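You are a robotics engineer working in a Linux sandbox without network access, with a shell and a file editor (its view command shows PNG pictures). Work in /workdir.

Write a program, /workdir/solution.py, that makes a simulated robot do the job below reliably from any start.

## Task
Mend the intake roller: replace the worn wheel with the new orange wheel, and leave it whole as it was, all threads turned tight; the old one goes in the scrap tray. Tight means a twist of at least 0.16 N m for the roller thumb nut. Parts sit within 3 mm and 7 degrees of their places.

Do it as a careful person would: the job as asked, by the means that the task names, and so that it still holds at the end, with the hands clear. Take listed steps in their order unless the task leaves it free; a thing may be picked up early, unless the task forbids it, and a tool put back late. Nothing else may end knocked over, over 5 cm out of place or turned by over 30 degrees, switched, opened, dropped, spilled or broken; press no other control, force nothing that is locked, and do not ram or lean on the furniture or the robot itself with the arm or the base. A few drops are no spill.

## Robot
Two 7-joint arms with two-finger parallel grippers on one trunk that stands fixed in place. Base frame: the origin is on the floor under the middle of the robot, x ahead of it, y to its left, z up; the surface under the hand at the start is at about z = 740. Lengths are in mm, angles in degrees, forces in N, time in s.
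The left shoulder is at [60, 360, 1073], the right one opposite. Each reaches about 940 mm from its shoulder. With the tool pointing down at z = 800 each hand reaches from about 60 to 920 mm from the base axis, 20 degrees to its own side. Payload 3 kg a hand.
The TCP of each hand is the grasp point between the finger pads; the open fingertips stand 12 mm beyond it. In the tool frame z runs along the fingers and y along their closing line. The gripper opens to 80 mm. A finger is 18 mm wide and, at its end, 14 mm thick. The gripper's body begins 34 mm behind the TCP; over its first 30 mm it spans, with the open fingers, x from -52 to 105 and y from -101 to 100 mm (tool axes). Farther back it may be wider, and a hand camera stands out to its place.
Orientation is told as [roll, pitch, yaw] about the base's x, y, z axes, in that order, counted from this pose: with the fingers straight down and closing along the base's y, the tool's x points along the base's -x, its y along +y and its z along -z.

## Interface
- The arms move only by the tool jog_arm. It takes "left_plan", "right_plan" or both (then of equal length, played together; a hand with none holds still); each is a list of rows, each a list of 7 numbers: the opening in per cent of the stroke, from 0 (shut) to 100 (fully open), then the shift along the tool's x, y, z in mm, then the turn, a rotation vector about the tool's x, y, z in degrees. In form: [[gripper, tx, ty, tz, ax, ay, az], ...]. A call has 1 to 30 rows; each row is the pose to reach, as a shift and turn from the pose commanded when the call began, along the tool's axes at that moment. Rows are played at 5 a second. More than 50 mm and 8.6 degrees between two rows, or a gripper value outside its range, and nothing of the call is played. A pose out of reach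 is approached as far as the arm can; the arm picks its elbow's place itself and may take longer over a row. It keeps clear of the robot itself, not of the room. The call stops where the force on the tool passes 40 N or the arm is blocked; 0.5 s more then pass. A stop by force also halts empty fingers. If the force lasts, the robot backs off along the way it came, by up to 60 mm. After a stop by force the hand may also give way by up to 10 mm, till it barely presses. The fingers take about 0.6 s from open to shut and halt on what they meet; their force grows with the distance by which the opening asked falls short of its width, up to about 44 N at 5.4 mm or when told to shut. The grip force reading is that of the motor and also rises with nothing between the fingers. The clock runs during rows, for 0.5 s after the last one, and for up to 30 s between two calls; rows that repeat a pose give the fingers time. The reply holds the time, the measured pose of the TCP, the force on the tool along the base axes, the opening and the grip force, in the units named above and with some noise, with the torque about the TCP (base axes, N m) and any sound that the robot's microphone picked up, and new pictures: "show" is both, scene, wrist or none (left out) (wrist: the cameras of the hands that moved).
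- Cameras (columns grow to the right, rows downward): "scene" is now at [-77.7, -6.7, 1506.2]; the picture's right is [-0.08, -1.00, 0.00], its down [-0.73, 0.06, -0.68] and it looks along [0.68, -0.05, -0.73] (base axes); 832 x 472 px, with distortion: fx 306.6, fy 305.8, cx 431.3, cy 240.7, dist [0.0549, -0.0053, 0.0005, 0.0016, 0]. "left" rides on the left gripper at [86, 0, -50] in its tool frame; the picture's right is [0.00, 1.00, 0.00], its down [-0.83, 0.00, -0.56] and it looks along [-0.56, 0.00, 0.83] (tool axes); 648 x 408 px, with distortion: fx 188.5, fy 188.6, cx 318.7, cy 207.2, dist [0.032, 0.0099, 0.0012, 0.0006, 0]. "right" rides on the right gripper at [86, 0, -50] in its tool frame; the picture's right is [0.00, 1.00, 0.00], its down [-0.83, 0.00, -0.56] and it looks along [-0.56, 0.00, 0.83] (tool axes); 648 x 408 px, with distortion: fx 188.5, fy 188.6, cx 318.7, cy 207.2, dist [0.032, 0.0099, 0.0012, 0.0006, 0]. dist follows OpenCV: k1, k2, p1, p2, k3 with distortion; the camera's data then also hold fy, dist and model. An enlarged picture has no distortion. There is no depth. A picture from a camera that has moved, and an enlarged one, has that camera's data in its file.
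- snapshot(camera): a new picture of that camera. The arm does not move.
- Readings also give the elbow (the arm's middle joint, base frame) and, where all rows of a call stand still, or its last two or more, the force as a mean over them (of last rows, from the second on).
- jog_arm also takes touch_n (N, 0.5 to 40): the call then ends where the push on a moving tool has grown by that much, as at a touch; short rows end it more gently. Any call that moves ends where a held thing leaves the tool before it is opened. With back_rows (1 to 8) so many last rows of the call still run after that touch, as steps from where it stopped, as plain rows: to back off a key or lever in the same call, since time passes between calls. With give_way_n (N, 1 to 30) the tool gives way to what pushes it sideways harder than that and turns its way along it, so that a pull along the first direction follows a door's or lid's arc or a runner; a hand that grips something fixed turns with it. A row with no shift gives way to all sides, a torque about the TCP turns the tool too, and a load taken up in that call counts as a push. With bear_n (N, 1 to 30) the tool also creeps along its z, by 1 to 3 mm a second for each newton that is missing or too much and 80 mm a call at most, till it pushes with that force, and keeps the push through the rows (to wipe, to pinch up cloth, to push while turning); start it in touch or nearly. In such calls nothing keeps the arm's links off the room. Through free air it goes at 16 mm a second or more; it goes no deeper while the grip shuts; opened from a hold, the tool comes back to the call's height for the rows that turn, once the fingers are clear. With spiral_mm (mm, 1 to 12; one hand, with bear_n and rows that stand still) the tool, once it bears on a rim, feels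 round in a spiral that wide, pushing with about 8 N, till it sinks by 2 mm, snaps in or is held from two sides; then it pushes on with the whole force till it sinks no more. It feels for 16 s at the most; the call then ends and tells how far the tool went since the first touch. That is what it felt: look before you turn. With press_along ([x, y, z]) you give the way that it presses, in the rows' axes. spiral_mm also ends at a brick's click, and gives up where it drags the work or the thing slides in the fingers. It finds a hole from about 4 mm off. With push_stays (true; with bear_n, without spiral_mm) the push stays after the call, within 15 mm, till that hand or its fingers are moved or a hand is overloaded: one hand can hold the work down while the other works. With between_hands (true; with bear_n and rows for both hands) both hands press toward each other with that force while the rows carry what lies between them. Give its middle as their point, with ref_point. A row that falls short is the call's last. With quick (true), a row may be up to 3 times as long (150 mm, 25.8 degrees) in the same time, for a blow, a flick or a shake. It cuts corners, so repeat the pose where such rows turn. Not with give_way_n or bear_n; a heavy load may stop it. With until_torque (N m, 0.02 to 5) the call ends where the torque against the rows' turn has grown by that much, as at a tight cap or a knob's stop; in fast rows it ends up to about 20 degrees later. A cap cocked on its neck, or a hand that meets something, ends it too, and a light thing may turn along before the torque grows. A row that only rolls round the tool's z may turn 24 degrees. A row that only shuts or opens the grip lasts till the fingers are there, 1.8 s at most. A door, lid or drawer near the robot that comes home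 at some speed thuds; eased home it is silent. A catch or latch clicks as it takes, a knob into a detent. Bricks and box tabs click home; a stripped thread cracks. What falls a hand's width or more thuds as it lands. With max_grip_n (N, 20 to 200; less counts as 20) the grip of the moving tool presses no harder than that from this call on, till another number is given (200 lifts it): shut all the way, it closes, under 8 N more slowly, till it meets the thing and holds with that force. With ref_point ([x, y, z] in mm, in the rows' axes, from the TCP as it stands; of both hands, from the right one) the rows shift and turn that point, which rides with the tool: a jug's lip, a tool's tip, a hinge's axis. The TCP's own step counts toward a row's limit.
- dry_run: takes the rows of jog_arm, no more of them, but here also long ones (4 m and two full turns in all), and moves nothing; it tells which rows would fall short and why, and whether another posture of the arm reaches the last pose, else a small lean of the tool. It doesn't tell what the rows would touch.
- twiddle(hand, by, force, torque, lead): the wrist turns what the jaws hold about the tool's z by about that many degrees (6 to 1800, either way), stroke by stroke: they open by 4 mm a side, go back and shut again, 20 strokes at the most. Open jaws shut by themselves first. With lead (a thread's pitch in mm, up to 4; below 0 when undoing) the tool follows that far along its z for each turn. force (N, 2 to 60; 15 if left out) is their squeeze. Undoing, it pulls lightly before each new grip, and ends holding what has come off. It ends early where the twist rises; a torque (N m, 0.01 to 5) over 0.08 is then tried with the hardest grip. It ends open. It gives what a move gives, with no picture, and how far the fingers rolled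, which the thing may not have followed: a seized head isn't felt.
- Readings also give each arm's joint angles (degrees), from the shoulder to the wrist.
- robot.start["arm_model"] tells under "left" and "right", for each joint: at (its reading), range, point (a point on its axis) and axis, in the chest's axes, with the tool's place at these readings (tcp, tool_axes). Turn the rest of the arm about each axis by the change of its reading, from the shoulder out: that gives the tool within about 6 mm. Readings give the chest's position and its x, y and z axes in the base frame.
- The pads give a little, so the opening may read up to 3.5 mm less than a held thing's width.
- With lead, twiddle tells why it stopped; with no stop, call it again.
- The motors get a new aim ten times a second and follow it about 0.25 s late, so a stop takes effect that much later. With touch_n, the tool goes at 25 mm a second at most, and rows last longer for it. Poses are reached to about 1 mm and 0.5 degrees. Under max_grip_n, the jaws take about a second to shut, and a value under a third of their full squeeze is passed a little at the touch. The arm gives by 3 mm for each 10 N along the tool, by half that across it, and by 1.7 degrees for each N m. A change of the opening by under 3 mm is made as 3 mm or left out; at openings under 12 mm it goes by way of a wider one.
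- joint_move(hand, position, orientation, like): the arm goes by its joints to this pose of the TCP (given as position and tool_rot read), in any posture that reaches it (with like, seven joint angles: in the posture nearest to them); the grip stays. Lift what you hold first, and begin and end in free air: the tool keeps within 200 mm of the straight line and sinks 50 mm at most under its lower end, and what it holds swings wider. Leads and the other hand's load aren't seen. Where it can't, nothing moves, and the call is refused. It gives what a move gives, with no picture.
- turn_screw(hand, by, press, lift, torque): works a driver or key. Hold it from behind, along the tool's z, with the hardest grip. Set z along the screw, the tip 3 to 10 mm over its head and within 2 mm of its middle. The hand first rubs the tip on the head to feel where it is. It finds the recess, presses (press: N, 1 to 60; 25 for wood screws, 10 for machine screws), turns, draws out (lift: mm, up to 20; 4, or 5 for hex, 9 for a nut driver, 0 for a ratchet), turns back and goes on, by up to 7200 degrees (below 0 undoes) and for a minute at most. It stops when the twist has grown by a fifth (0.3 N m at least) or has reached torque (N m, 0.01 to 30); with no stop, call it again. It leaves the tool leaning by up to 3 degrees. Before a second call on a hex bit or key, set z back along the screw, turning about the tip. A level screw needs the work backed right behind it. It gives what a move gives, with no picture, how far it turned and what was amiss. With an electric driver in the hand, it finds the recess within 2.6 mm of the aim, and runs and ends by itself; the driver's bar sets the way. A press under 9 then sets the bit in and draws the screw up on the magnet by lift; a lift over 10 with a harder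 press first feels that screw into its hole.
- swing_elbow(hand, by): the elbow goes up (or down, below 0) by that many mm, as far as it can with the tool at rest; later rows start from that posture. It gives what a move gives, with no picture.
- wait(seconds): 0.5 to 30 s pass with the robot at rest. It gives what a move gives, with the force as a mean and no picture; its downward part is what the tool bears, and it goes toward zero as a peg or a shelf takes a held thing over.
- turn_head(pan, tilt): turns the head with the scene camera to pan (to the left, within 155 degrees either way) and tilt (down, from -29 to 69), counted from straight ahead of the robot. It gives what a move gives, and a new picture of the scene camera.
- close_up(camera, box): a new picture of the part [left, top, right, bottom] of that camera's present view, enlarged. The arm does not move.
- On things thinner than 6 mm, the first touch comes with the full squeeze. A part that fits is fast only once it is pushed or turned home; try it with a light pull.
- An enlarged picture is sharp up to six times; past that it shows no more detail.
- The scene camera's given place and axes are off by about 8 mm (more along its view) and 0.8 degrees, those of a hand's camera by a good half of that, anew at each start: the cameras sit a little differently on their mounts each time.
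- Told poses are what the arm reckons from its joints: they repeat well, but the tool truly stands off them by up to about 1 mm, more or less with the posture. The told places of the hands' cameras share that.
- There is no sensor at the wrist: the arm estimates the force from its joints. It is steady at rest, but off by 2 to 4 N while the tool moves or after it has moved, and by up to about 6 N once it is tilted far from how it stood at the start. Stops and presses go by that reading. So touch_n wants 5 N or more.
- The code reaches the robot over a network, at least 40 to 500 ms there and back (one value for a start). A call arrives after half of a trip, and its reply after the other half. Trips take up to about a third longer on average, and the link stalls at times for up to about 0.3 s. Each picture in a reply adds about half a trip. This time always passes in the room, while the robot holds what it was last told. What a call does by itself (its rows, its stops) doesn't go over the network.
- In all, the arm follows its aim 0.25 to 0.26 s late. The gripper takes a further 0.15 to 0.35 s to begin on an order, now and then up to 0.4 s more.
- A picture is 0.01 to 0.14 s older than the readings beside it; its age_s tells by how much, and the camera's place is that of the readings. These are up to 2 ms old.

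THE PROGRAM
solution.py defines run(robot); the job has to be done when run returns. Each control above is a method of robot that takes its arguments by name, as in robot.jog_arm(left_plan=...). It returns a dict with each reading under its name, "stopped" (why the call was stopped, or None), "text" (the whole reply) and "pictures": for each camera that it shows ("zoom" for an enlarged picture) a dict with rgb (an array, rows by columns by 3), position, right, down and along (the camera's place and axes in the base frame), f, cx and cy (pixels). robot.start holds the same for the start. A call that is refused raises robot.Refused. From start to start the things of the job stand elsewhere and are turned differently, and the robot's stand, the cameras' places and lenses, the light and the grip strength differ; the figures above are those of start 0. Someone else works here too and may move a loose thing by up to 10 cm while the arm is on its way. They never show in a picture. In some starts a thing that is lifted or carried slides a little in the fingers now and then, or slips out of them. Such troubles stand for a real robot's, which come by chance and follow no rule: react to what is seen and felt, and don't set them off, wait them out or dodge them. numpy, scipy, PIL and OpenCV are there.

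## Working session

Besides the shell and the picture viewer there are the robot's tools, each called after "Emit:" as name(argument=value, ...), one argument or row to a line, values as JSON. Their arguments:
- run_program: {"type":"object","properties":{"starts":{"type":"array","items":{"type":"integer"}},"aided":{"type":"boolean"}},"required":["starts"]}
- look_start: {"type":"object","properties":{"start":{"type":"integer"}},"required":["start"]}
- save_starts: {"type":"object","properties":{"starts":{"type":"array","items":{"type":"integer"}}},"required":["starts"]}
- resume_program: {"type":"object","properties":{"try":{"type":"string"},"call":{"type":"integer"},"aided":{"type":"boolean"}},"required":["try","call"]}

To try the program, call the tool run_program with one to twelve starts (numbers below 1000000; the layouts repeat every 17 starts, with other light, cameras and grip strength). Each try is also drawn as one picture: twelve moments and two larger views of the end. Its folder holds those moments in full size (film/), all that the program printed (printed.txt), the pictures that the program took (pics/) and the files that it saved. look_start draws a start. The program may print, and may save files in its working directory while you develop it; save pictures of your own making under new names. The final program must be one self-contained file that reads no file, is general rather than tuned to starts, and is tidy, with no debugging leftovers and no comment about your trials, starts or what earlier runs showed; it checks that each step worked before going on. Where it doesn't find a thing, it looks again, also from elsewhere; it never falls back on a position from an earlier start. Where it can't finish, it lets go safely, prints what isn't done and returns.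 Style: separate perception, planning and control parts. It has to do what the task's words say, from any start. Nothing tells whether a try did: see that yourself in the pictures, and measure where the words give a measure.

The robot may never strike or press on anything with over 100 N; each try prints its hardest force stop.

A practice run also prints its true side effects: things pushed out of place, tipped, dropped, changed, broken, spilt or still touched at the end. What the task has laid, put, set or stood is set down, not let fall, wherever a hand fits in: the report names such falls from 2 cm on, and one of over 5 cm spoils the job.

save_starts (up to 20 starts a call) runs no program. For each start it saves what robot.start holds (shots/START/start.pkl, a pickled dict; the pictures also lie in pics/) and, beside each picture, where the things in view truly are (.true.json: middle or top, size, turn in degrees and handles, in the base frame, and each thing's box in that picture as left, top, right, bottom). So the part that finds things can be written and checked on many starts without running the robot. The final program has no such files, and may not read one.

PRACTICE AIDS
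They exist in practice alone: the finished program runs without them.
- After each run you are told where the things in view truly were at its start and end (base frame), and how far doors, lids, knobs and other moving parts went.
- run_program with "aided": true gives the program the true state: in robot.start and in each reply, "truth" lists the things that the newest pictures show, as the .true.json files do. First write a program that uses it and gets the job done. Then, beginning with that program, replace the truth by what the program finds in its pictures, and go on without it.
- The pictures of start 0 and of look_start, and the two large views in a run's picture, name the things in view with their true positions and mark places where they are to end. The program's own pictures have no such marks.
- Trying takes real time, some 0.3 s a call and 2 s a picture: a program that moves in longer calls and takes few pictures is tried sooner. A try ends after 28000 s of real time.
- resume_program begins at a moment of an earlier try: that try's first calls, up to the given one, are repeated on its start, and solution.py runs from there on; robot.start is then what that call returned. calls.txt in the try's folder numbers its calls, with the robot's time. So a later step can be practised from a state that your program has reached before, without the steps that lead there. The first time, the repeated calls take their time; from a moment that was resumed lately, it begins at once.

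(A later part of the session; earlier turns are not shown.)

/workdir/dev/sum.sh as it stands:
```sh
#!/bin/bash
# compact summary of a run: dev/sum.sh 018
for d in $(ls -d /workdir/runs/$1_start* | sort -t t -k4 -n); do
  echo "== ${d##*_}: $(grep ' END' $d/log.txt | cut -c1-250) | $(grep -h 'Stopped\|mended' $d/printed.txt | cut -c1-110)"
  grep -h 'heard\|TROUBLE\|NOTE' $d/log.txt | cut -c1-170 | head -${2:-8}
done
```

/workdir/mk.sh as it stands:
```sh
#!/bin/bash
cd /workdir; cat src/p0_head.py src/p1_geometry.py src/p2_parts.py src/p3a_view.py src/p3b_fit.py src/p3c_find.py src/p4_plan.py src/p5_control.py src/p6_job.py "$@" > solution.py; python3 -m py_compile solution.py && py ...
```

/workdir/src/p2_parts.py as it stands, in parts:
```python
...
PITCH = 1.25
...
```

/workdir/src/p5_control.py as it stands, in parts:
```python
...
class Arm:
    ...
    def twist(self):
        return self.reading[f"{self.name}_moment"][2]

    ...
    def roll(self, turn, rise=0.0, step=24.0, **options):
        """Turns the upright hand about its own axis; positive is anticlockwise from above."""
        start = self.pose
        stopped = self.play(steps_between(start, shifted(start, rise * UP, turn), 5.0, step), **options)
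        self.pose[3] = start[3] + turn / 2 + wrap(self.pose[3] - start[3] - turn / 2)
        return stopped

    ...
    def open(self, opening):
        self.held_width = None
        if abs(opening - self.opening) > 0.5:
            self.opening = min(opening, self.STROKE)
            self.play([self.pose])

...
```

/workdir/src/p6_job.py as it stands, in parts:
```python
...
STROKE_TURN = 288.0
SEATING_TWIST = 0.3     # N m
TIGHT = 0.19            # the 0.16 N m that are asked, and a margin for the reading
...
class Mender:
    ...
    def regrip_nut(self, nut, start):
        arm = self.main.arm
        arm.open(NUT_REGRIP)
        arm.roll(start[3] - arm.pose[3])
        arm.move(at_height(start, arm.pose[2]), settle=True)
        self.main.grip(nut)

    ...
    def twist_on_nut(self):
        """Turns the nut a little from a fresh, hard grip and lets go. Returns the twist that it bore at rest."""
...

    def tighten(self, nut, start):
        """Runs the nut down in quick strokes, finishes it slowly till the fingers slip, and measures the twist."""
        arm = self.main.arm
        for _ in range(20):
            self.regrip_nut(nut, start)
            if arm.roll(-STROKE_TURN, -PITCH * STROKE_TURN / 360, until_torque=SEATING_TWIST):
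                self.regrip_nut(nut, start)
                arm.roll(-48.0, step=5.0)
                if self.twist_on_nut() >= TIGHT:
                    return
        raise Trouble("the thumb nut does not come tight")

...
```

```bash
cd /workdir && awk '$1>=105 && $1<=137' runs/040_start127/moves.txt | sed 's/\[[-0-9, ]*\] \(True\|False\)/\1/' | cut -c1-190; echo; awk '$1>=372 && $1<=406' runs/039_start127/moves.txt | sed 's/\[[-0-9, ]*\] \(True\|False\)/\1/' | cut -c1-190
```

```text
105 694.1 right 1 {} [704.9, -130.6, 958.6] [0.0, 0.2, -75.2] F [0.4, -0.5, 0.3] M [0.11, 0.21, 0.03] o 35.5 0.0 False
106 697.0 right 12 {} [705.0, -130.0, 959.2] [-0.4, 0.0, -146.4] F [-1.4, 0.6, 0.5] M [0.15, -0.03, -0.17] o 35.5 0.1 False
107 697.8 right 1 {} [705.0, -130.4, 958.8] [-0.5, -0.1, -147.0] F [-1.2, 0.2, 0.5] M [0.2, 0.1, -0.12] o 35.5 0.0 False
108 698.7 right 2 {} [703.7, -129.8, 957.7] [0.0, -0.2, -147.0] F [0.3, -0.5, 0.5] M [0.33, 0.17, -0.08] o 35.5 0.1 False
109 699.7 right 2 {} [703.4, -129.8, 958.6] [0.1, 0.3, -146.5] F [0.2, -0.4, 0.1] M [0.31, 0.16, -0.09] o 35.5 0.0 False
110 700.8 right 1 {'max_grip_n': 40.0} [703.3, -129.7, 958.7] [0.1, 0.3, -146.4] F [0.0, -0.1, 0.2] M [0.31, 0.17, -0.1] o 24.3 41.1 False
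111 703.2 right 12 {'until_torque': 0.3} [704.2, -128.3, 958.2] [-0.2, -0.3, 87.0] F [-1.4, -1.8, 0.6] M [0.14, 0.1, -0.01] o 24.3 41.1 True
112 704.2 right 1 {} [704.3, -128.4, 958.3] [-0.2, -0.3, 87.5] F [-0.1, -1.2, 0.8] M [0.07, 0.07, 0.07] o 35.3 0.1 False
113 705.9 right 6 {} [704.3, -128.3, 958.5] [0.1, -0.3, -146.2] F [-2.5, -0.6, -0.5] M [0.04, -0.19, 0.05] o 35.3 0.0 False
114 706.9 right 2 {} [703.7, -129.9, 958.3] [0.1, -0.3, -146.7] F [-2.9, 0.6, 0.2] M [-0.02, -0.16, 0.02] o 35.3 0.0 False
115 708.0 right 1 {'max_grip_n': 40.0} [703.3, -129.6, 958.1] [0.2, 0.1, -146.7] F [-3.5, 0.6, 0.1] M [0.13, -0.13, 0.04] o 24.3 40.9 False
116 710.6 right 10 {} [704.2, -129.2, 957.9] [-0.1, 0.0, 166.1] F [-0.1, 3.6, 0.6] M [-0.06, 0.18, 0.21] o 24.5 40.7 False
117 711.7 right 1 {} [703.9, -130.7, 958.2] [-0.2, 0.1, 165.4] F [0.9, 1.1, 0.2] M [0.0, 0.17, -0.07] o 35.5 0.1 False
118 712.9 right 1 {'max_grip_n': 200.0} [703.5, -129.0, 958.1] [-0.2, 0.1, 165.4] F [0.2, 2.8, -0.2] M [0.05, 0.17, -0.11] o 24.5 41.2 False
119 713.6 right 1 {} [703.6, -129.0, 958.1] [-0.2, 0.1, 163.4] F [-0.5, 1.8, -0.2] M [0.12, 0.18, 0.13] o 24.3 40.7 False
120 714.6 right 1 {} [704.0, -129.7, 957.9] [-0.1, 0.1, 162.9] F [-0.2, -0.4, 0.3] M [0.18, 0.13, 0.0] o 35.3 0.0 False
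121 715.8 right 3 {} [703.8, -129.3, 958.2] [0.0, 0.2, -146.4] F [0.1, 2.2, -1.3] M [-0.06, 0.04, 0.12] o 35.3 0.0 False
122 716.5 right 1 {} [703.8, -129.6, 958.1] [0.0, 0.2, -146.5] F [-1.0, 1.7, -1.5] M [0.02, -0.08, 0.13] o 35.3 0.1 False
123 717.5 right 2 {} [704.1, -129.7, 958.4] [-0.1, -0.2, -147.0] F [-1.3, 1.0, -1.5] M [0.02, -0.16, 0.13] o 35.3 0.0 False
124 718.6 right 1 {'max_grip_n': 40.0} [703.8, -129.2, 958.4] [-0.2, -0.2, -147.0] F [-2.9, 2.2, -1.9] M [0.16, -0.16, 0.1] o 24.5 40.9 False
125 719.5 right 12 {'until_torque': 0.3} [703.7, -129.2, 958.3] [-0.3, -0.2, -151.3] F [0.3, 2.4, 0.7] M [0.04, 0.2, -0.02] o 24.5 41.0 True
126 720.6 right 1 {} [703.7, -129.3, 958.3] [-0.2, -0.2, -151.3] F [0.9, 0.4, 0.0] M [0.06, 0.22, 0.05] o 35.5 0.1 False
127 721.4 right 1 {} [703.7, -128.9, 958.9] [-0.2, -0.2, -146.8] F [0.8, -0.6, -1.4] M [0.1, 0.02, -0.06] o 35.5 0.0 False
128 722.3 right 2 {} [704.1, -130.2, 958.8] [-0.2, -0.2, -146.9] F [0.2, 0.1, -1.0] M [0.04, 0.02, -0.06] o 35.5 0.2 False
129 723.3 right 2 {} [703.7, -130.3, 957.5] [0.4, 0.1, -146.9] F [0.8, 0.0, -0.3] M [0.03, 0.06, 0.08] o 35.5 0.0 False
130 724.2 right 2 {} [703.7, -129.8, 958.7] [-0.1, 0.3, -146.9] F [0.2, 0.6, -1.0] M [-0.03, -0.05, 0.06] o 35.5 0.0 False
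131 725.4 right 1 {'max_grip_n': 40.0} [703.4, -129.3, 958.7] [-0.2, 0.3, -146.9] F [-0.7, 1.6, -0.5] M [0.06, 0.03, 0.09] o 24.5 41.2 False
132 728.0 right 10 {} [704.0, -129.0, 958.6] [-0.1, -0.2, 165.7] F [-0.1, -0.4, -0.8] M [0.24, 0.12, 0.34] o 24.5 40.4 False
133 728.9 right 1 {} [704.2, -129.5, 958.5] [-0.1, -0.2, 165.2] F [0.3, -0.9, -0.5] M [0.23, 0.17, 0.14] o 35.5 0.2 False
134 730.1 right 1 {'max_grip_n': 200.0} [704.3, -129.1, 958.6] [-0.1, -0.2, 165.2] F [0.8, 0.4, -0.4] M [0.21, 0.08, 0.11] o 24.5 40.9 False
135 730.8 right 1 {} [704.2, -129.1, 958.6] [0.0, -0.1, 163.2] F [0.1, -1.9, 0.7] M [0.23, 0.1, 0.41] o 24.3 40.8 False
136 731.8 right 1 {} [704.2, -129.0, 958.6] [0.0, -0.1, 162.7] F [0.1, -1.6, 0.7] M [0.27, 0.08, 0.16] o 35.3 0.0 False
137 733.1 right 1 {} [704.2, -129.0, 958.7] [0.0, -0.1, 162.7] F [0.2, -1.6, 0.7] M [0.3, 0.07, 0.15] o 41.2 0.0 False

372 564.4 right 12 {} [703.5, -129.4, 959.5] [0.1, 0.0, -138.5] F [-0.8, 0.2, -0.9] M [0.03, -0.04, 0.13] o 35.5 0.0 False
373 565.2 right 1 {} [703.7, -130.0, 959.8] [0.0, 0.1, -139.1] F [-1.1, 0.2, 0.1] M [0.05, 0.0, 0.0] o 35.5 0.0 False
374 566.4 right 1 {'max_grip_n': 40.0} [703.5, -129.8, 959.9] [0.1, 0.1, -139.1] F [-1.7, 0.7, 0.3] M [0.03, -0.01, 0.0] o 24.5 41.0 False
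375 571.4 right 12 {'until_torque': 0.3} [704.6, -129.9, 958.9] [0.1, -0.2, -49.1] F [-0.7, 1.8, 0.9] M [0.07, 0.01, 0.07] o 24.5 40.8 True
376 572.6 right 1 {} [704.6, -130.0, 958.9] [0.0, -0.2, -49.1] F [-1.4, -0.5, 0.8] M [0.15, -0.04, 0.06] o 35.5 0.1 False
377 575.5 right 12 {} [704.1, -129.9, 958.9] [0.4, -0.2, -138.8] F [0.9, -0.6, -1.8] M [0.13, 0.26, 0.31] o 35.5 0.1 False
378 576.5 right 2 {} [704.3, -129.9, 958.9] [-0.1, 0.0, -139.2] F [0.4, 0.5, -2.0] M [0.01, 0.17, 0.23] o 35.5 0.1 False
379 577.8 right 1 {'max_grip_n': 40.0} [703.8, -129.4, 958.9] [-0.1, -0.1, -139.2] F [-1.5, 1.5, -1.7] M [0.2, 0.16, 0.2] o 24.5 40.9 False
380 580.4 right 10 {} [703.7, -129.1, 958.7] [0.0, 0.0, 172.7] F [-1.9, 2.0, 1.9] M [0.33, 0.18, 0.23] o 24.5 40.7 False
381 581.5 right 1 {} [704.2, -130.1, 958.8] [0.0, 0.0, 172.7] F [0.8, -0.1, 1.7] M [0.23, 0.25, 0.25] o 35.5 0.1 False
382 582.7 right 1 {'max_grip_n': 200.0} [704.2, -129.0, 958.7] [-0.1, 0.0, 172.7] F [1.7, 2.2, 1.7] M [0.28, 0.14, 0.14] o 24.5 41.0 False
383 583.4 right 1 {} [704.2, -129.0, 958.7] [0.0, 0.0, 170.3] F [-0.3, 2.3, 1.6] M [0.24, 0.09, 0.06] o 24.5 40.9 False
384 584.6 right 1 {} [704.7, -130.3, 958.8] [-0.1, 0.0, 170.3] F [-0.3, 0.7, 1.5] M [0.07, 0.05, 0.02] o 35.5 0.1 False
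385 585.8 right 3 {} [703.8, -129.3, 958.9] [0.0, 0.1, -138.8] F [0.2, -0.4, 0.1] M [0.05, 0.09, 0.01] o 35.5 0.0 False
386 586.5 right 1 {} [703.8, -129.6, 958.8] [0.0, 0.1, -139.2] F [0.2, -0.6, 0.2] M [0.05, 0.14, 0.01] o 35.5 0.0 False
387 587.7 right 1 {'max_grip_n': 40.0} [703.7, -129.4, 958.9] [0.0, 0.1, -139.2] F [0.0, 0.1, 0.2] M [0.0, 0.14, 0.02] o 24.7 40.4 False
388 591.8 right 12 {'until_torque': 0.3} [704.2, -129.5, 957.9] [0.2, -0.2, -67.6] F [3.9, 3.8, -1.3] M [0.15, 0.1, 0.2] o 24.7 41.5 False
389 593.2 right 1 {} [704.2, -129.6, 957.9] [0.2, -0.2, -67.1] F [-0.8, 1.0, -1.3] M [0.19, -0.05, 0.21] o 35.7 0.0 False
390 596.1 right 12 {} [703.7, -129.9, 958.2] [0.2, 0.0, -138.7] F [-1.1, 0.3, 0.7] M [0.18, -0.13, 0.23] o 35.7 0.1 False
391 596.9 right 1 {} [704.0, -130.0, 958.3] [0.1, 0.0, -139.2] F [-0.5, -0.4, 1.3] M [0.22, -0.11, 0.17] o 35.7 0.0 False
392 597.8 right 2 {} [704.1, -130.0, 958.4] [0.2, 0.0, -139.2] F [-0.7, -0.5, 1.2] M [0.24, -0.14, 0.18] o 35.7 0.0 False
393 598.8 right 2 {} [703.9, -129.6, 957.0] [-0.3, 0.2, -139.2] F [-0.6, 0.6, 1.4] M [0.13, -0.08, 0.26] o 35.7 0.1 False
394 599.9 right 1 {'max_grip_n': 40.0} [703.8, -129.4, 957.0] [-0.2, 0.2, -139.2] F [-0.9, 1.1, 1.5] M [0.06, -0.05, 0.28] o 24.3 41.2 False
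395 602.2 right 12 {'until_torque': 0.3} [703.5, -130.0, 956.9] [0.3, -0.4, 51.9] F [-1.7, 0.6, 0.1] M [0.26, 0.1, 0.03] o 24.5 41.0 True
396 603.1 right 1 {} [703.6, -130.0, 956.9] [0.3, -0.4, 52.4] F [-0.8, -0.1, 0.3] M [0.31, 0.09, 0.22] o 35.5 0.0 False
397 605.3 right 8 {} [703.2, -129.7, 956.9] [0.6, -0.3, -138.3] F [-1.6, -1.3, -0.4] M [0.31, 0.02, 0.14] o 35.5 0.1 False
398 606.2 right 2 {} [704.0, -130.0, 957.0] [0.1, -0.1, -138.6] F [-1.7, -1.4, -0.5] M [0.23, -0.02, 0.16] o 35.5 0.0 False
399 607.2 right 2 {} [704.0, -130.0, 957.0] [-0.3, 0.1, -139.1] F [-1.7, -1.4, 0.4] M [0.26, -0.08, 0.1] o 35.5 0.0 False
400 608.4 right 1 {'max_grip_n': 40.0} [703.6, -129.6, 957.0] [-0.4, 0.1, -139.1] F [-2.9, -0.4, 0.0] M [0.33, -0.1, 0.12] o 24.3 41.1 False
401 610.9 right 10 {} [703.6, -129.1, 957.0] [-0.1, 0.0, 173.3] F [-0.9, 4.8, 0.9] M [-0.1, 0.07, 0.46] o 24.5 41.0 False
402 612.1 right 1 {} [703.8, -130.0, 957.0] [-0.1, 0.0, 172.7] F [0.3, 0.6, 1.0] M [0.06, 0.14, 0.07] o 35.5 0.0 False
403 613.2 right 1 {'max_grip_n': 200.0} [704.0, -129.0, 957.0] [-0.2, 0.0, 172.7] F [1.0, 2.3, 0.7] M [0.17, 0.07, 0.1] o 24.5 41.2 False
404 614.0 right 1 {} [704.0, -129.0, 957.0] [-0.1, 0.1, 170.8] F [-1.0, 2.3, 0.8] M [-0.02, -0.01, 0.35] o 24.3 40.8 False
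405 615.1 right 1 {} [704.2, -129.7, 956.8] [-0.1, 0.1, 170.3] F [-0.8, 0.2, 0.2] M [-0.03, -0.03, 0.1] o 35.3 0.1 False
406 616.3 right 1 {} [704.2, -129.7, 956.8] [-0.1, 0.1, 170.3] F [-0.9, 0.5, 0.2] M [-0.07, -0.04, 0.09] o 41.4 0.0 False
```

```bash
cd /workdir && python3 - <<'E'
def sub(path,a,b):
    s=open(path).read(); assert s.count(a)==1,(path,a,s.count(a)); open(path,'w').write(s.replace(a,b))
sub('src/p6_job.py','''    def tighten(self, nut, start):
        """Runs the nut down in quick strokes, finishes it slowly till the fingers slip, and measures the twist."""
        arm = self.main.arm
        for _ in range(20):
            self.regrip_nut(nut, start)
            if arm.roll(-STROKE_TURN, -PITCH * STROKE_TURN / 360, until_torque=SEATING_TWIST):
                self.regrip_nut(nut, start)
                arm.roll(-48.0, step=5.0)
                if self.twist_on_nut() >= TIGHT:
                    return
''','''    def finish(self, nut, start):
        """Turns the nut slowly till the fingers slip on it. Returns the twist that it then bears."""
        self.regrip_nut(nut, start)
        self.main.arm.roll(-48.0, step=5.0)
        return self.twist_on_nut()

    def tighten(self, nut, start):
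        """Runs the nut down in quick strokes and finishes it twice, since a single reading of the twist is noisy."""
        for _ in range(20):
            self.regrip_nut(nut, start)
            seated = self.main.arm.roll(-STROKE_TURN, -PITCH * STROKE_TURN / 360, until_torque=SEATING_TWIST)
            if seated and np.mean([self.finish(nut, start) for _ in range(2)]) >= TIGHT:
                return
''')
E
cat dev/cfg.txt; ./mk.sh dev/harness.py
```

```text
dict(drops=2,p=0.07,seed=11)
```

Emit:
run_program(
  starts=[200,201,202,203,204,205,206,207],
  aided=true,
)

```text
start 200: the program ran to its end; ended at 676 s after 439 calls; force stops 0; side effects: none; picture: runs/041_start200/film.png
truly, at the start (base frame, mm): roller pulley middle [505.0, -30.0, 787.0], turned -90.0 degrees; green wheel middle [505.0, -30.0, 826.0], turned -90.0 degrees; roller spacer middle [505.0, -30.0, 845.0], turned -90.0 degrees; orange wheel middle [525.0, -224.0, 746.0], turned -149.0 degrees; roller spacer middle [505.0, -30.0, 882.0], turned -90.0 degrees; green wheel middle [505.0, -30.0, 901.0], turned -90.0 degrees; roller spacer middle [505.0, -30.0, 920.0], turned -90.0 degrees; roller bearing middle [505.0, -30.0, 937.0], turned -90.0 degrees; roller thumb nut middle [505.0, -30.0, 950.0], turned -90.0 degrees; worn wheel middle [505.0, -30.0, 864.0], turned -90.0 degrees; rol scrap top [549.0, 145.0, 744.0], turned -100.0 degrees; fuse pack middle [505.0, 275.0, 749.0], turned -4.0 degrees; green spares carton right lid wing middle [614.0, 367.0, 741.0], turned to 0.0 degrees (shut 90.0, open 0.0); scrap tray middle [549.0, 145.0, 754.0], turned -100.0 degrees; green spares carton right back ear middle [533.0, 357.0, 741.0], turned to 0.0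 degrees (shut 90.0, open 0.0)
truly, at the end (base frame, mm): roller pulley middle [505.0, -30.0, 787.0], turned -90.0 degrees; green wheel middle [505.0, -30.0, 826.0], turned -90.0 degrees; roller spacer middle [505.0, -30.0, 845.0], turned -90.0 degrees; orange wheel middle [505.0, -30.0, 863.0], turned -90.0 degrees; roller spacer middle [505.0, -30.0, 882.0], turned -89.0 degrees; green wheel middle [505.0, -30.0, 901.0], turned -89.0 degrees; roller spacer middle [505.0, -30.0, 920.0], turned -90.0 degrees; roller bearing middle [505.0, -30.0, 937.0], turned -90.0 degrees; roller thumb nut middle [505.0, -30.0, 950.0], turned 42.0 degrees; worn wheel middle [548.0, 146.0, 750.0], turned -100.0 degrees; rol scrap top [549.0, 146.0, 744.0], turned -100.0 degrees; scrap tray middle [549.0, 146.0, 754.0], turned -100.0 degrees; fuse pack middle [505.0, 275.0, 749.0], turned -4.0 degrees; shim tin middle [395.0, 275.0, 749.0], turned -102.0 degrees; green spares carton right back ear middle [533.0, 357.0, 741.0], turned to 0.0 degrees (shut 90.0, open 0.0); green spares carton right lid wing middle [614.0, 367.0, 741.0], turned to 0.0 degrees (shut 90.0, open 0.0)
truly, parts that move: green spares carton right lid wing turns from 90 (shut) to 0 (open) degrees: 0 at the start, 0 to 0 on the way, 0 at the end; green spares carton right back ear turns from 90 (shut) to 0 (open) degrees: 0 at the start, 0 to 0 on the way, 0 at the end; green spares carton right side turns from 90 (shut) to 0 (open) degrees: 0 at the start, 0 to 0 on the way, 0 at the end; green spares carton right front ear turns from 90 (shut) to 0 (open) degrees: -0 at the start, -0 to -0 on the way, -0 at the end
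The roller is mended and the worn wheel is in the scrap tray.

start 201: the program ran to its end; ended at 1068 s after 823 calls; force stops 1, the hardest at 40 N; side effects: rol spacer on the floor; picture: runs/041_start201/film.png
truly, at the start (base frame, mm): roller pulley middle [705.0, -130.0, 787.0], turned -90.0 degrees; roller spacer middle [705.0, -130.0, 807.0], turned -90.0 degrees; green wheel middle [705.0, -130.0, 826.0], turned -90.0 degrees; roller spacer middle [705.0, -130.0, 845.0], turned -90.0 degrees; orange wheel middle [794.0, -57.0, 746.0], turned 80.0 degrees; roller spacer middle [705.0, -130.0, 882.0], turned -90.0 degrees; green wheel middle [705.0, -130.0, 901.0], turned -90.0 degrees; roller spacer middle [705.0, -130.0, 920.0], turned -90.0 degrees; roller bearing middle [705.0, -130.0, 937.0], turned -90.0 degrees; roller thumb nut middle [705.0, -130.0, 950.0], turned -90.0 degrees; worn wheel middle [705.0, -130.0, 864.0], turned -90.0 degrees; rol scrap top [730.0, 80.0, 744.0], turned -96.0 degrees; shim tin middle [595.0, 175.0, 749.0], turned -102.0 degrees; green spares carton right front ear middle [565.0, 257.0, 741.0], turned to -0.0 degrees (shut 90.0, open 0.0); fuse pack middle [705.0, 175.0, 749.0], turned -4.0 degrees; green spares carton right side middle [650.0, 257.0, 741.0], turned to 0.0 degrees (shut 90.0, open 0.0)
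truly, at the end (base frame, mm): roller pulley middle [705.0, -130.0, 787.0], turned -90.0 degrees; roller spacer middle [705.0, -130.0, 807.0], turned -90.0 degrees; green wheel middle [705.0, -130.0, 826.0], turned -90.0 degrees; roller spacer middle [705.0, -130.0, 845.0], turned -90.0 degrees; orange wheel middle [794.0, -57.0, 746.0], turned 80.0 degrees; roller spacer middle [271.0, -5.0, 11.0], turned -146.0 degrees; green wheel middle [674.0, -311.0, 746.0], turned -90.0 degrees; roller spacer middle [585.0, -132.0, 752.0], turned -110.0 degrees; roller bearing middle [617.0, -40.0, 745.0], turned -90.0 degrees; roller thumb nut middle [615.0, -221.0, 747.0], turned 10.0 degrees; worn wheel middle [705.0, -130.0, 864.0], turned -90.0 degrees; rol scrap top [730.0, 80.0, 744.0], turned -96.0 degrees; scrap tray middle [730.0, 80.0, 754.0], turned -96.0 degrees; roller leaflet middle [1012.0, -144.0, 873.0], turned -93.0 degrees; fuse pack middle [705.0, 175.0, 749.0], turned -4.0 degrees; orange breaker middle [703.0, -460.0, 764.0], turned 0.0 degrees
truly, parts that move: green spares carton right front ear turns from 90 (shut) to 0 (open) degrees: -0 at the start, -0 to -0 on the way, -0 at the end; green spares carton right side turns from 90 (shut) to 0 (open) degrees: 0 at the start, 0 to 0 on the way, 0 at the end; green spares carton right lid wing turns from 90 (shut) to 0 (open) degrees: 0 at the start, 0 to 0 on the way, 0 at the end; green spares carton right back ear turns from 90 (shut) to 0 (open) degrees: 0 at the start, 0 to 0 on the way, 0 at the end
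Stopped: the fingers missed the spacer. Not done: take off the spacer; put the worn wheel in the scrap tray; put on the orange wheel; put on the spacer; put on the green wheel; put on the spacer; put on the bearing; screw the thumb nut on tight; see that the worn wheel is still in the tray.

start 202: the program ran to its end; ended at 769 s after 442 calls; force stops 0; side effects: none; picture: runs/041_start202/film.png
truly, at the start (base frame, mm): roller pulley middle [505.0, 70.0, 787.0], turned -90.0 degrees; green wheel middle [505.0, 70.0, 826.0], turned -90.0 degrees; roller spacer middle [505.0, 70.0, 845.0], turned -90.0 degrees; orange wheel middle [523.0, -63.0, 746.0], turned -145.0 degrees; roller spacer middle [505.0, 70.0, 882.0], turned -90.0 degrees; green wheel middle [505.0, 70.0, 901.0], turned -90.0 degrees; roller spacer middle [505.0, 70.0, 920.0], turned -90.0 degrees; roller bearing middle [505.0, 70.0, 937.0], turned -90.0 degrees; roller thumb nut middle [505.0, 70.0, 950.0], turned -90.0 degrees; worn wheel middle [505.0, 70.0, 864.0], turned -90.0 degrees; rol scrap top [447.0, 203.0, 744.0], turned -83.0 degrees; relay middle [559.0, -260.0, 765.0], turned 0.0 degrees; orange breaker middle [503.0, -260.0, 764.0], turned 0.0 degrees; power hub leaflet middle [744.0, -460.0, 873.0], turned -90.0 degrees; orange breaker middle [463.0, -260.0, 764.0], turned 0.0 degrees; green breaker middle [423.0, -260.0, 764.0], turned 0.0 degrees
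truly, at the end (base frame, mm): roller pulley middle [505.0, 70.0, 787.0], turned -90.0 degrees; green wheel middle [505.0, 70.0, 826.0], turned -90.0 degrees; orange wheel middle [505.0, 70.0, 863.0], turned -90.0 degrees; green wheel middle [505.0, 70.0, 901.0], turned -90.0 degrees; roller spacer middle [505.0, 70.0, 920.0], turned 150.0 degrees; roller bearing middle [505.0, 70.0, 937.0], turned -31.0 degrees; roller thumb nut middle [505.0, 70.0, 950.0], turned -91.0 degrees; worn wheel middle [449.0, 206.0, 750.0], turned 70.0 degrees; rol scrap top [446.0, 202.0, 744.0], turned -83.0 degrees; scrap tray middle [446.0, 202.0, 754.0], turned -83.0 degrees; shim tin middle [395.0, 375.0, 749.0], turned -102.0 degrees; fuse pack middle [505.0, 375.0, 749.0], turned -4.0 degrees; green spares carton right side middle [450.0, 457.0, 741.0], turned to 0.0 degrees (shut 90.0, open 0.0); green spares carton right front ear middle [365.0, 457.0, 741.0], turned to -0.0 degrees (shut 90.0, open 0.0); green spares carton right back ear middle [533.0, 457.0, 741.0], turned to 0.0 degrees (shut 90.0, open 0.0); roller leaflet middle [788.0, 122.0, 873.0], turned -85.0 degrees
truly, parts that move: green spares carton right side turns from 90 (shut) to 0 (open) degrees: 0 at the start, 0 to 0 on the way, 0 at the end; green spares carton right front ear turns from 90 (shut) to 0 (open) degrees: -0 at the start, -0 to -0 on the way, -0 at the end; green spares carton right back ear turns from 90 (shut) to 0 (open) degrees: 0 at the start, 0 to 0 on the way, 0 at the end
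The roller is mended and the worn wheel is in the scrap tray.

start 203: the program ran to its end; ended at 781 s after 463 calls; force stops 0; side effects: none; picture: runs/041_start203/film.png
truly, at the start (base frame, mm): roller pulley middle [605.0, -30.0, 787.0], turned -90.0 degrees; green wheel middle [605.0, -30.0, 826.0], turned -90.0 degrees; roller spacer middle [605.0, -30.0, 845.0], turned -90.0 degrees; orange wheel middle [699.0, -69.0, 746.0], turned 175.0 degrees; roller spacer middle [605.0, -30.0, 882.0], turned -90.0 degrees; green wheel middle [605.0, -30.0, 901.0], turned -90.0 degrees; roller spacer middle [605.0, -30.0, 920.0], turned -90.0 degrees; roller bearing middle [605.0, -30.0, 937.0], turned -90.0 degrees; roller thumb nut middle [605.0, -30.0, 950.0], turned -90.0 degrees; worn wheel middle [605.0, -30.0, 864.0], turned -90.0 degrees; rol scrap top [650.0, 168.0, 744.0], turned -110.0 degrees
truly, at the end (base frame, mm): roller pulley middle [605.0, -30.0, 787.0], turned -90.0 degrees; green wheel middle [605.0, -30.0, 826.0], turned -90.0 degrees; roller spacer middle [605.0, -30.0, 845.0], turned -90.0 degrees; orange wheel middle [605.0, -30.0, 863.0], turned 150.0 degrees; roller spacer middle [605.0, -30.0, 882.0], turned -90.0 degrees; green wheel middle [605.0, -30.0, 901.0], turned 30.0 degrees; roller spacer middle [605.0, -30.0, 920.0], turned -91.0 degrees; roller bearing middle [605.0, -30.0, 937.0], turned -151.0 degrees; roller thumb nut middle [605.0, -30.0, 950.0], turned -138.0 degrees; worn wheel middle [650.0, 167.0, 750.0], turned 130.0 degrees; rol scrap top [651.0, 168.0, 744.0], turned -110.0 degrees; scrap tray middle [651.0, 168.0, 754.0], turned -110.0 degrees; fuse pack middle [605.0, 275.0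, 749.0], turned -4.0 degrees; shim tin middle [495.0, 275.0, 749.0], turned -102.0 degrees; green spares carton right back ear middle [633.0, 357.0, 741.0], turned to 0.0 degrees (shut 90.0, open 0.0); green spares carton right lid wing middle [714.0, 367.0, 741.0], turned to 0.0 degrees (shut 90.0, open 0.0)
truly, parts that move: green spares carton right back ear turns from 90 (shut) to 0 (open) degrees: 0 at the start, 0 to 0 on the way, 0 at the end; green spares carton right side turns from 90 (shut) to 0 (open) degrees: 0 at the start, 0 to 0 on the way, 0 at the end; green spares carton right front ear turns from 90 (shut) to 0 (open) degrees: -0 at the start, -0 to -0 on the way, -0 at the end; green spares carton right lid wing turns from 90 (shut) to 0 (open) degrees: 0 at the start, 0 to 0 on the way, 0 at the end
The roller is mended and the worn wheel is in the scrap tray.

start 204: the program ran to its end; ended at 765 s after 445 calls; force stops 0; side effects: none; picture: runs/041_start204/film.png
truly, at the start (base frame, mm): roller pulley middle [505.0, -30.0, 787.0], turned -90.0 degrees; green wheel middle [505.0, -30.0, 826.0], turned -90.0 degrees; orange wheel middle [581.0, -73.0, 746.0], turned -171.0 degrees; green wheel middle [505.0, -30.0, 901.0], turned -90.0 degrees; roller spacer middle [505.0, -30.0, 920.0], turned -90.0 degrees; roller bearing middle [505.0, -30.0, 937.0], turned -90.0 degrees; roller thumb nut middle [505.0, -30.0, 950.0], turned -90.0 degrees; worn wheel middle [505.0, -30.0, 864.0], turned -90.0 degrees; rol scrap top [583.0, 95.0, 744.0], turned -88.0 degrees; fuse pack middle [505.0, 275.0, 749.0], turned -4.0 degrees; scrap tray middle [583.0, 95.0, 754.0], turned -88.0 degrees; shim tin middle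 [395.0, 275.0, 749.0], turned -102.0 degrees
truly, at the end (base frame, mm): roller pulley middle [505.0, -30.0, 787.0], turned -90.0 degrees; green wheel middle [505.0, -30.0, 826.0], turned -90.0 degrees; orange wheel middle [505.0, -30.0, 863.0], turned 150.0 degrees; green wheel middle [505.0, -30.0, 901.0], turned -90.0 degrees; roller spacer middle [505.0, -30.0, 920.0], turned -90.0 degrees; roller bearing middle [505.0, -30.0, 937.0], turned -89.0 degrees; roller thumb nut middle [505.0, -30.0, 950.0], turned 144.0 degrees; worn wheel middle [582.0, 94.0, 750.0], turned -43.0 degrees; rol scrap top [585.0, 92.0, 744.0], turned -88.0 degrees; scrap tray middle [585.0, 92.0, 754.0], turned -88.0 degrees; fuse pack middle [505.0, 275.0, 749.0], turned -4.0 degrees; roller leaflet middle [837.0, -11.0, 873.0], turned -79.0 degrees; shim tin middle [395.0, 275.0, 749.0], turned -102.0 degrees; green spares carton right back ear middle [533.0, 357.0, 741.0], turned to 0.0 degrees (shut 90.0, open 0.0); green spares carton right lid wing middle [614.0, 367.0, 741.0], turned to 0.0 degrees (shut 90.0, open 0.0); green spares carton right side middle [450.0, 357.0, 741.0], turned to 0.0 degrees (shut 90.0, open 0.0)
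truly, parts that move: green spares carton right side turns from 90 (shut) to 0 (open) degrees: 0 at the start, 0 to 0 on the way, 0 at the end; green spares carton right front ear turns from 90 (shut) to 0 (open) degrees: -0 at the start, -0 to -0 on the way, -0 at the end; green spares carton right back ear turns from 90 (shut) to 0 (open) degrees: 0 at the start, 0 to 0 on the way, 0 at the end; green spares carton right lid wing turns from 90 (shut) to 0 (open) degrees: 0 at the start, 0 to 0 on the way, 0 at the end
The roller is mended and the worn wheel is in the scrap tray.

start 205: the program ran to its end; ended at 667 s after 440 calls; force stops 0; side effects: none; picture: runs/041_start205/film.png
truly, at the start (base frame, mm): roller pulley middle [505.0, 70.0, 787.0], turned -90.0 degrees; green wheel middle [505.0, 70.0, 826.0], turned -90.0 degrees; orange wheel middle [582.0, -66.0, 746.0], turned -29.0 degrees; green wheel middle [505.0, 70.0, 901.0], turned -90.0 degrees; roller spacer middle [505.0, 70.0, 920.0], turned -90.0 degrees; roller bearing middle [505.0, 70.0, 937.0], turned -90.0 degrees; roller thumb nut middle [505.0, 70.0, 950.0], turned -90.0 degrees; worn wheel middle [505.0, 70.0, 864.0], turned -90.0 degrees; rol scrap top [486.0, 199.0, 744.0], turned -65.0 degrees; roller leaflet middle [780.0, 31.0, 873.0], turned -98.0 degrees
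truly, at the end (base frame, mm): roller pulley middle [505.0, 70.0, 787.0], turned -90.0 degrees; green wheel middle [505.0, 70.0, 826.0], turned -90.0 degrees; orange wheel middle [505.0, 70.0, 863.0], turned 30.0 degrees; green wheel middle [505.0, 70.0, 901.0], turned -90.0 degrees; roller spacer middle [505.0, 70.0, 920.0], turned 150.0 degrees; roller bearing middle [505.0, 70.0, 937.0], turned -148.0 degrees; roller thumb nut middle [505.0, 70.0, 950.0], turned 129.0 degrees; worn wheel middle [486.0, 201.0, 750.0], turned 50.0 degrees; rol scrap top [486.0, 198.0, 744.0], turned -65.0 degrees; scrap tray middle [486.0, 198.0, 754.0], turned -65.0 degrees; fuse pack middle [505.0, 375.0, 749.0], turned -4.0 degrees; shim tin middle [395.0, 375.0, 749.0], turned -102.0 degrees; green spares carton right side middle [450.0, 457.0, 741.0], turned to 0.0 degrees (shut 90.0, open 0.0); green spares carton right back ear middle [533.0, 457.0, 741.0], turned to 0.0 degrees (shut 90.0, open 0.0); roller leaflet middle [780.0, 31.0, 873.0], turned -98.0 degrees; green spares carton right front ear middle [365.0, 457.0, 741.0], turned to -0.0 degrees (shut 90.0, open 0.0)
truly, parts that move: green spares carton right front ear turns from 90 (shut) to 0 (open) degrees: -0 at the start, -0 to -0 on the way, -0 at the end; green spares carton right side turns from 90 (shut) to 0 (open) degrees: 0 at the start, 0 to 0 on the way, 0 at the end; green spares carton right back ear turns from 90 (shut) to 0 (open) degrees: 0 at the start, 0 to 0 on the way, 0 at the end
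The roller is mended and the worn wheel is in the scrap tray.

start 206: the program ran to its end; ended at 641 s after 408 calls; force stops 0; side effects: none; picture: runs/041_start206/film.png
truly, at the start (base frame, mm): roller pulley middle [705.0, -230.0, 787.0], turned -90.0 degrees; roller spacer middle [705.0, -230.0, 807.0], turned -90.0 degrees; green wheel middle [705.0, -230.0, 826.0], turned -90.0 degrees; roller spacer middle [705.0, -230.0, 845.0], turned -90.0 degrees; orange wheel middle [597.0, -240.0, 746.0], turned -46.0 degrees; roller spacer middle [705.0, -230.0, 882.0], turned -90.0 degrees; green wheel middle [705.0, -230.0, 901.0], turned -90.0 degrees; roller spacer middle [705.0, -230.0, 920.0], turned -90.0 degrees; roller bearing middle [705.0, -230.0, 937.0], turned -90.0 degrees; roller thumb nut middle [705.0, -230.0, 950.0], turned -90.0 degrees; worn wheel middle [705.0, -230.0, 864.0], turned -90.0 degrees; rol scrap top [793.0, -280.0, 744.0], turned 92.0 degrees
truly, at the end (base frame, mm): roller pulley middle [705.0, -230.0, 787.0], turned -90.0 degrees; roller spacer middle [705.0, -230.0, 807.0], turned -90.0 degrees; green wheel middle [705.0, -230.0, 826.0], turned -90.0 degrees; roller spacer middle [705.0, -230.0, 845.0], turned -90.0 degrees; orange wheel middle [705.0, -230.0, 863.0], turned -90.0 degrees; roller spacer middle [705.0, -230.0, 882.0], turned -90.0 degrees; green wheel middle [705.0, -230.0, 901.0], turned -90.0 degrees; roller spacer middle [705.0, -230.0, 920.0], turned -149.0 degrees; roller bearing middle [705.0, -230.0, 937.0], turned -90.0 degrees; roller thumb nut middle [705.0, -230.0, 950.0], turned 56.0 degrees; worn wheel middle [804.0, -283.0, 750.0], turned -51.0 degrees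; rol scrap top [794.0, -280.0, 744.0], turned 92.0 degrees; roller leaflet middle [972.0, -256.0, 873.0], turned -89.0 degrees; scrap tray middle [794.0, -280.0, 754.0], turned 92.0 degrees; relay middle [759.0, -560.0, 765.0], turned 0.0 degrees; orange breaker middle [703.0, -560.0, 764.0], turned 0.0 degrees
truly, parts that move: green spares carton right side turns from 90 (shut) to 0 (open) degrees: 0 at the start, 0 to 0 on the way, 0 at the end; green spares carton right back ear turns from 90 (shut) to 0 (open) degrees: 0 at the start, 0 to 0 on the way, 0 at the end; green spares carton right front ear turns from 90 (shut) to 0 (open) degrees: -0 at the start, -0 to -0 on the way, -0 at the end
The roller is mended and the worn wheel is in the scrap tray.

start 207: the program ran to its end; ended at 807 s after 549 calls; force stops 0; side effects: none; picture: runs/041_start207/film.png
truly, at the start (base frame, mm): roller pulley middle [655.0, -130.0, 787.0], turned -90.0 degrees; green wheel middle [655.0, -130.0, 826.0], turned -90.0 degrees; orange wheel middle [679.0, -308.0, 746.0], turned -87.0 degrees; green wheel middle [655.0, -130.0, 901.0], turned -90.0 degrees; roller spacer middle [655.0, -130.0, 920.0], turned -90.0 degrees; roller bearing middle [655.0, -130.0, 937.0], turned -90.0 degrees; roller thumb nut middle [655.0, -130.0, 950.0], turned -90.0 degrees; worn wheel middle [655.0, -130.0, 864.0], turned -90.0 degrees; rol scrap top [626.0, 61.0, 744.0], turned -97.0 degrees
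truly, at the end (base frame, mm): roller pulley middle [655.0, -130.0, 787.0], turned -90.0 degrees; green wheel middle [655.0, -130.0, 826.0], turned -90.0 degrees; roller spacer middle [655.0, -130.0, 845.0], turned -90.0 degrees; orange wheel middle [655.0, -130.0, 863.0], turned -90.0 degrees; roller spacer middle [655.0, -130.0, 882.0], turned -90.0 degrees; green wheel middle [655.0, -130.0, 901.0], turned -90.0 degrees; roller spacer middle [655.0, -130.0, 920.0], turned -90.0 degrees; roller bearing middle [655.0, -130.0, 937.0], turned -89.0 degrees; roller thumb nut middle [655.0, -130.0, 950.0], turned -68.0 degrees; worn wheel middle [624.0, 61.0, 750.0], turned -70.0 degrees; rol scrap top [626.0, 62.0, 744.0], turned -97.0 degrees; scrap tray middle [626.0, 62.0, 754.0], turned -97.0 degrees; fuse pack middle [655.0, 175.0, 749.0], turned -4.0 degrees; shim tin middle [545.0, 175.0, 749.0], turned -102.0 degrees; green spares carton right side middle [600.0, 257.0, 741.0], turned to 0.0 degrees (shut 90.0, open 0.0); green spares carton right back ear middle [683.0, 257.0, 741.0], turned to 0.0 degrees (shut 90.0, open 0.0)
truly, parts that move: green spares carton right lid wing turns from 90 (shut) to 0 (open) degrees: 0 at the start, 0 to 0 on the way, 0 at the end; green spares carton right back ear turns from 90 (shut) to 0 (open) degrees: 0 at the start, 0 to 0 on the way, 0 at the end; green spares carton right side turns from 90 (shut) to 0 (open) degrees: 0 at the start, 0 to 0 on the way, 0 at the end; green spares carton lid turns from 90 (shut) to 0 (open) degrees: -0 at the start, -0 to -0 on the way, -0 at the end; green spares carton right front ear turns from 90 (shut) to 0 (open) degrees: -0 at the start, -0 to -0 on the way, -0 at the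 end
The roller is mended and the worn wheel is in the scrap tray.
```

```bash
cd /workdir && dev/sum.sh 041 14 | cut -c1-150
```

```text
== start200: [439] t=675.1 END | The roller is mended and the worn wheel is in the scrap tray.
[162] t=251.6 NOTE DROP green wheel [ -1.1   0.9 213.7]
[162] t=251.6 TROUBLE the part slipped out of the hand play <- move <- rise <- lift_off_shaft <- take_off
[295] t=460.2 TROUBLE the spacer has moved last_look <- pick_up <- fetch <- bring_to_stud <- put_on
[420] t=656.2 NOTE twist 0.42
[430] t=668.9 NOTE twist 0.35
== start201: [823] t=1067.9 END | Stopped: the fingers missed the spacer. Not done: take off the spacer; put the worn wheel in the scrap tray; p
[140] t=203.1 NOTE DROP spacer [ -0.8   0.1 245.9]
[140] t=203.1 TROUBLE the part slipped out of the hand play <- move <- rise <- lift_off_shaft <- take_off
[155] t=221.0 NOTE DROP spacer [ -0.4   0.6 210.2]
[155] t=221.0 TROUBLE the part slipped out of the hand play <- move <- rise <- lift_off_shaft <- take_off
[169] t=237.2 NOTE slid 7.7 1.8
[200] t=289.8    TEXT heard: thud | stopped in row 10 (right hand): the held thing left the tool; the commanded pose is now the measured one
[200] t=289.8 TROUBLE the part slipped out of the hand play <- move <- travel <- lower <- set_down <- take_off
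[201] t=291.2    TEXT heard: thud, thud
[291] t=394.3 TROUBLE the spacer was not found find <- locate <- take_off <- <module>
[291] t=394.3 NOTE feel_for  spacer
[299] t=409.4 NOTE grip missed 14.1 20.6
[299] t=409.4 TROUBLE the fingers missed the spacer grip <- take <- take_on_shaft <- feel_for <- locate <- take_off
[390] t=520.1 TROUBLE the spacer was not found find <- locate <- take_off <- <module>
[390] t=520.1 NOTE feel_for  spacer
== start202: [442] t=768.0 END | The roller is mended and the worn wheel is in the scrap tray.
[285] t=502.6 NOTE DROP spacer [-178.   -59.8   40.4]
[285] t=502.6 TROUBLE the part slipped out of the hand play <- move <- rise <- pick_up <- fetch <- bring_to_stud <- put_on
[423] t=746.4 NOTE twist 0.3
[433] t=760.3 NOTE twist 0.27
== start203: [463] t=780.2 END | The roller is mended and the worn wheel is in the scrap tray.
[170] t=274.1 NOTE DROP green wheel [-31.8 -95.5 254.9]
[170] t=274.1 TROUBLE the part slipped out of the hand play <- move <- travel <- lower <- set_down <- take_off
[217] t=359.9 NOTE DROP worn wheel [-17.7  74.5 256. ]
[217] t=359.9 TROUBLE the part slipped out of the hand play <- move <- travel <- lower <- scrap
[251] t=417.2 NOTE slid 1.3 10.8
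[444] t=758.2 NOTE twist 0.36
[454] t=772.4 NOTE twist 0.35
== start204: [445] t=763.7 END | The roller is mended and the worn wheel is in the scrap tray.
[161] t=266.7 NOTE DROP green wheel [ -0.7   0.6 255.2]
[161] t=266.7 TROUBLE the part slipped out of the hand play <- move <- rise <- lift_off_shaft <- take_off
[192] t=319.3 NOTE DROP spacer [-61.5 150.4  48.4]
[192] t=319.3 TROUBLE the part slipped out of the hand play <- move <- travel <- lower <- set_down <- take_off
[255] t=425.0 NOTE shift right spacer
[428] t=745.4 NOTE twist 0.23
[436] t=756.8 NOTE twist 0.3
== start205: [440] t=666.6 END | The roller is mended and the worn wheel is in the scrap tray.
[109] t=162.4 NOTE DROP thumb nut [ -1.    0.4 235. ]
[109] t=162.4 TROUBLE the part slipped out of the hand play <- move <- rise <- lift_off_shaft <- take_off
[176] t=265.6 NOTE DROP green wheel [-150.4  -31.   116.3]
[176] t=265.6 TROUBLE the part slipped out of the hand play <- move <- travel <- lower <- set_down <- take_off
[423] t=650.8 NOTE twist 0.24
[431] t=660.7 NOTE twist 0.44
== start206: [408] t=640.4 END | The roller is mended and the worn wheel is in the scrap tray.
[390] t=621.4 NOTE twist 0.38
[399] t=633.3 NOTE twist 0.35
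== start207: [549] t=806.7 END | The roller is mended and the worn wheel is in the scrap tray.
[132] t=176.3 NOTE DROP bearing [-61.7   1.4 254.4]
[132] t=176.3 TROUBLE the part slipped out of the hand play <- move <- travel <- lower <- set_down <- take_off
[231] t=311.1 NOTE DROP spacer [ -90.4 -208.2  254.4]
[231] t=311.1 TROUBLE the part slipped out of the hand play <- move <- travel <- lower <- set_down <- take_off
[373] t=520.1 NOTE drag right bearing
[413] t=590.9    TEXT heard: thud | stopped in row 7 (right hand): the held thing left the tool; the commanded pose is now the measured one
[413] t=590.9 TROUBLE the part slipped out of the hand play <- move <- rise <- pick_up <- fetch <- bring_to_stud <- screw_on
[430] t=615.3 NOTE turn_over  thumb nut
[468] t=692.2 NOTE slid 2.5 0.5
[532] t=791.5 NOTE twist 0.3
[540] t=801.3 NOTE twist 0.27
```

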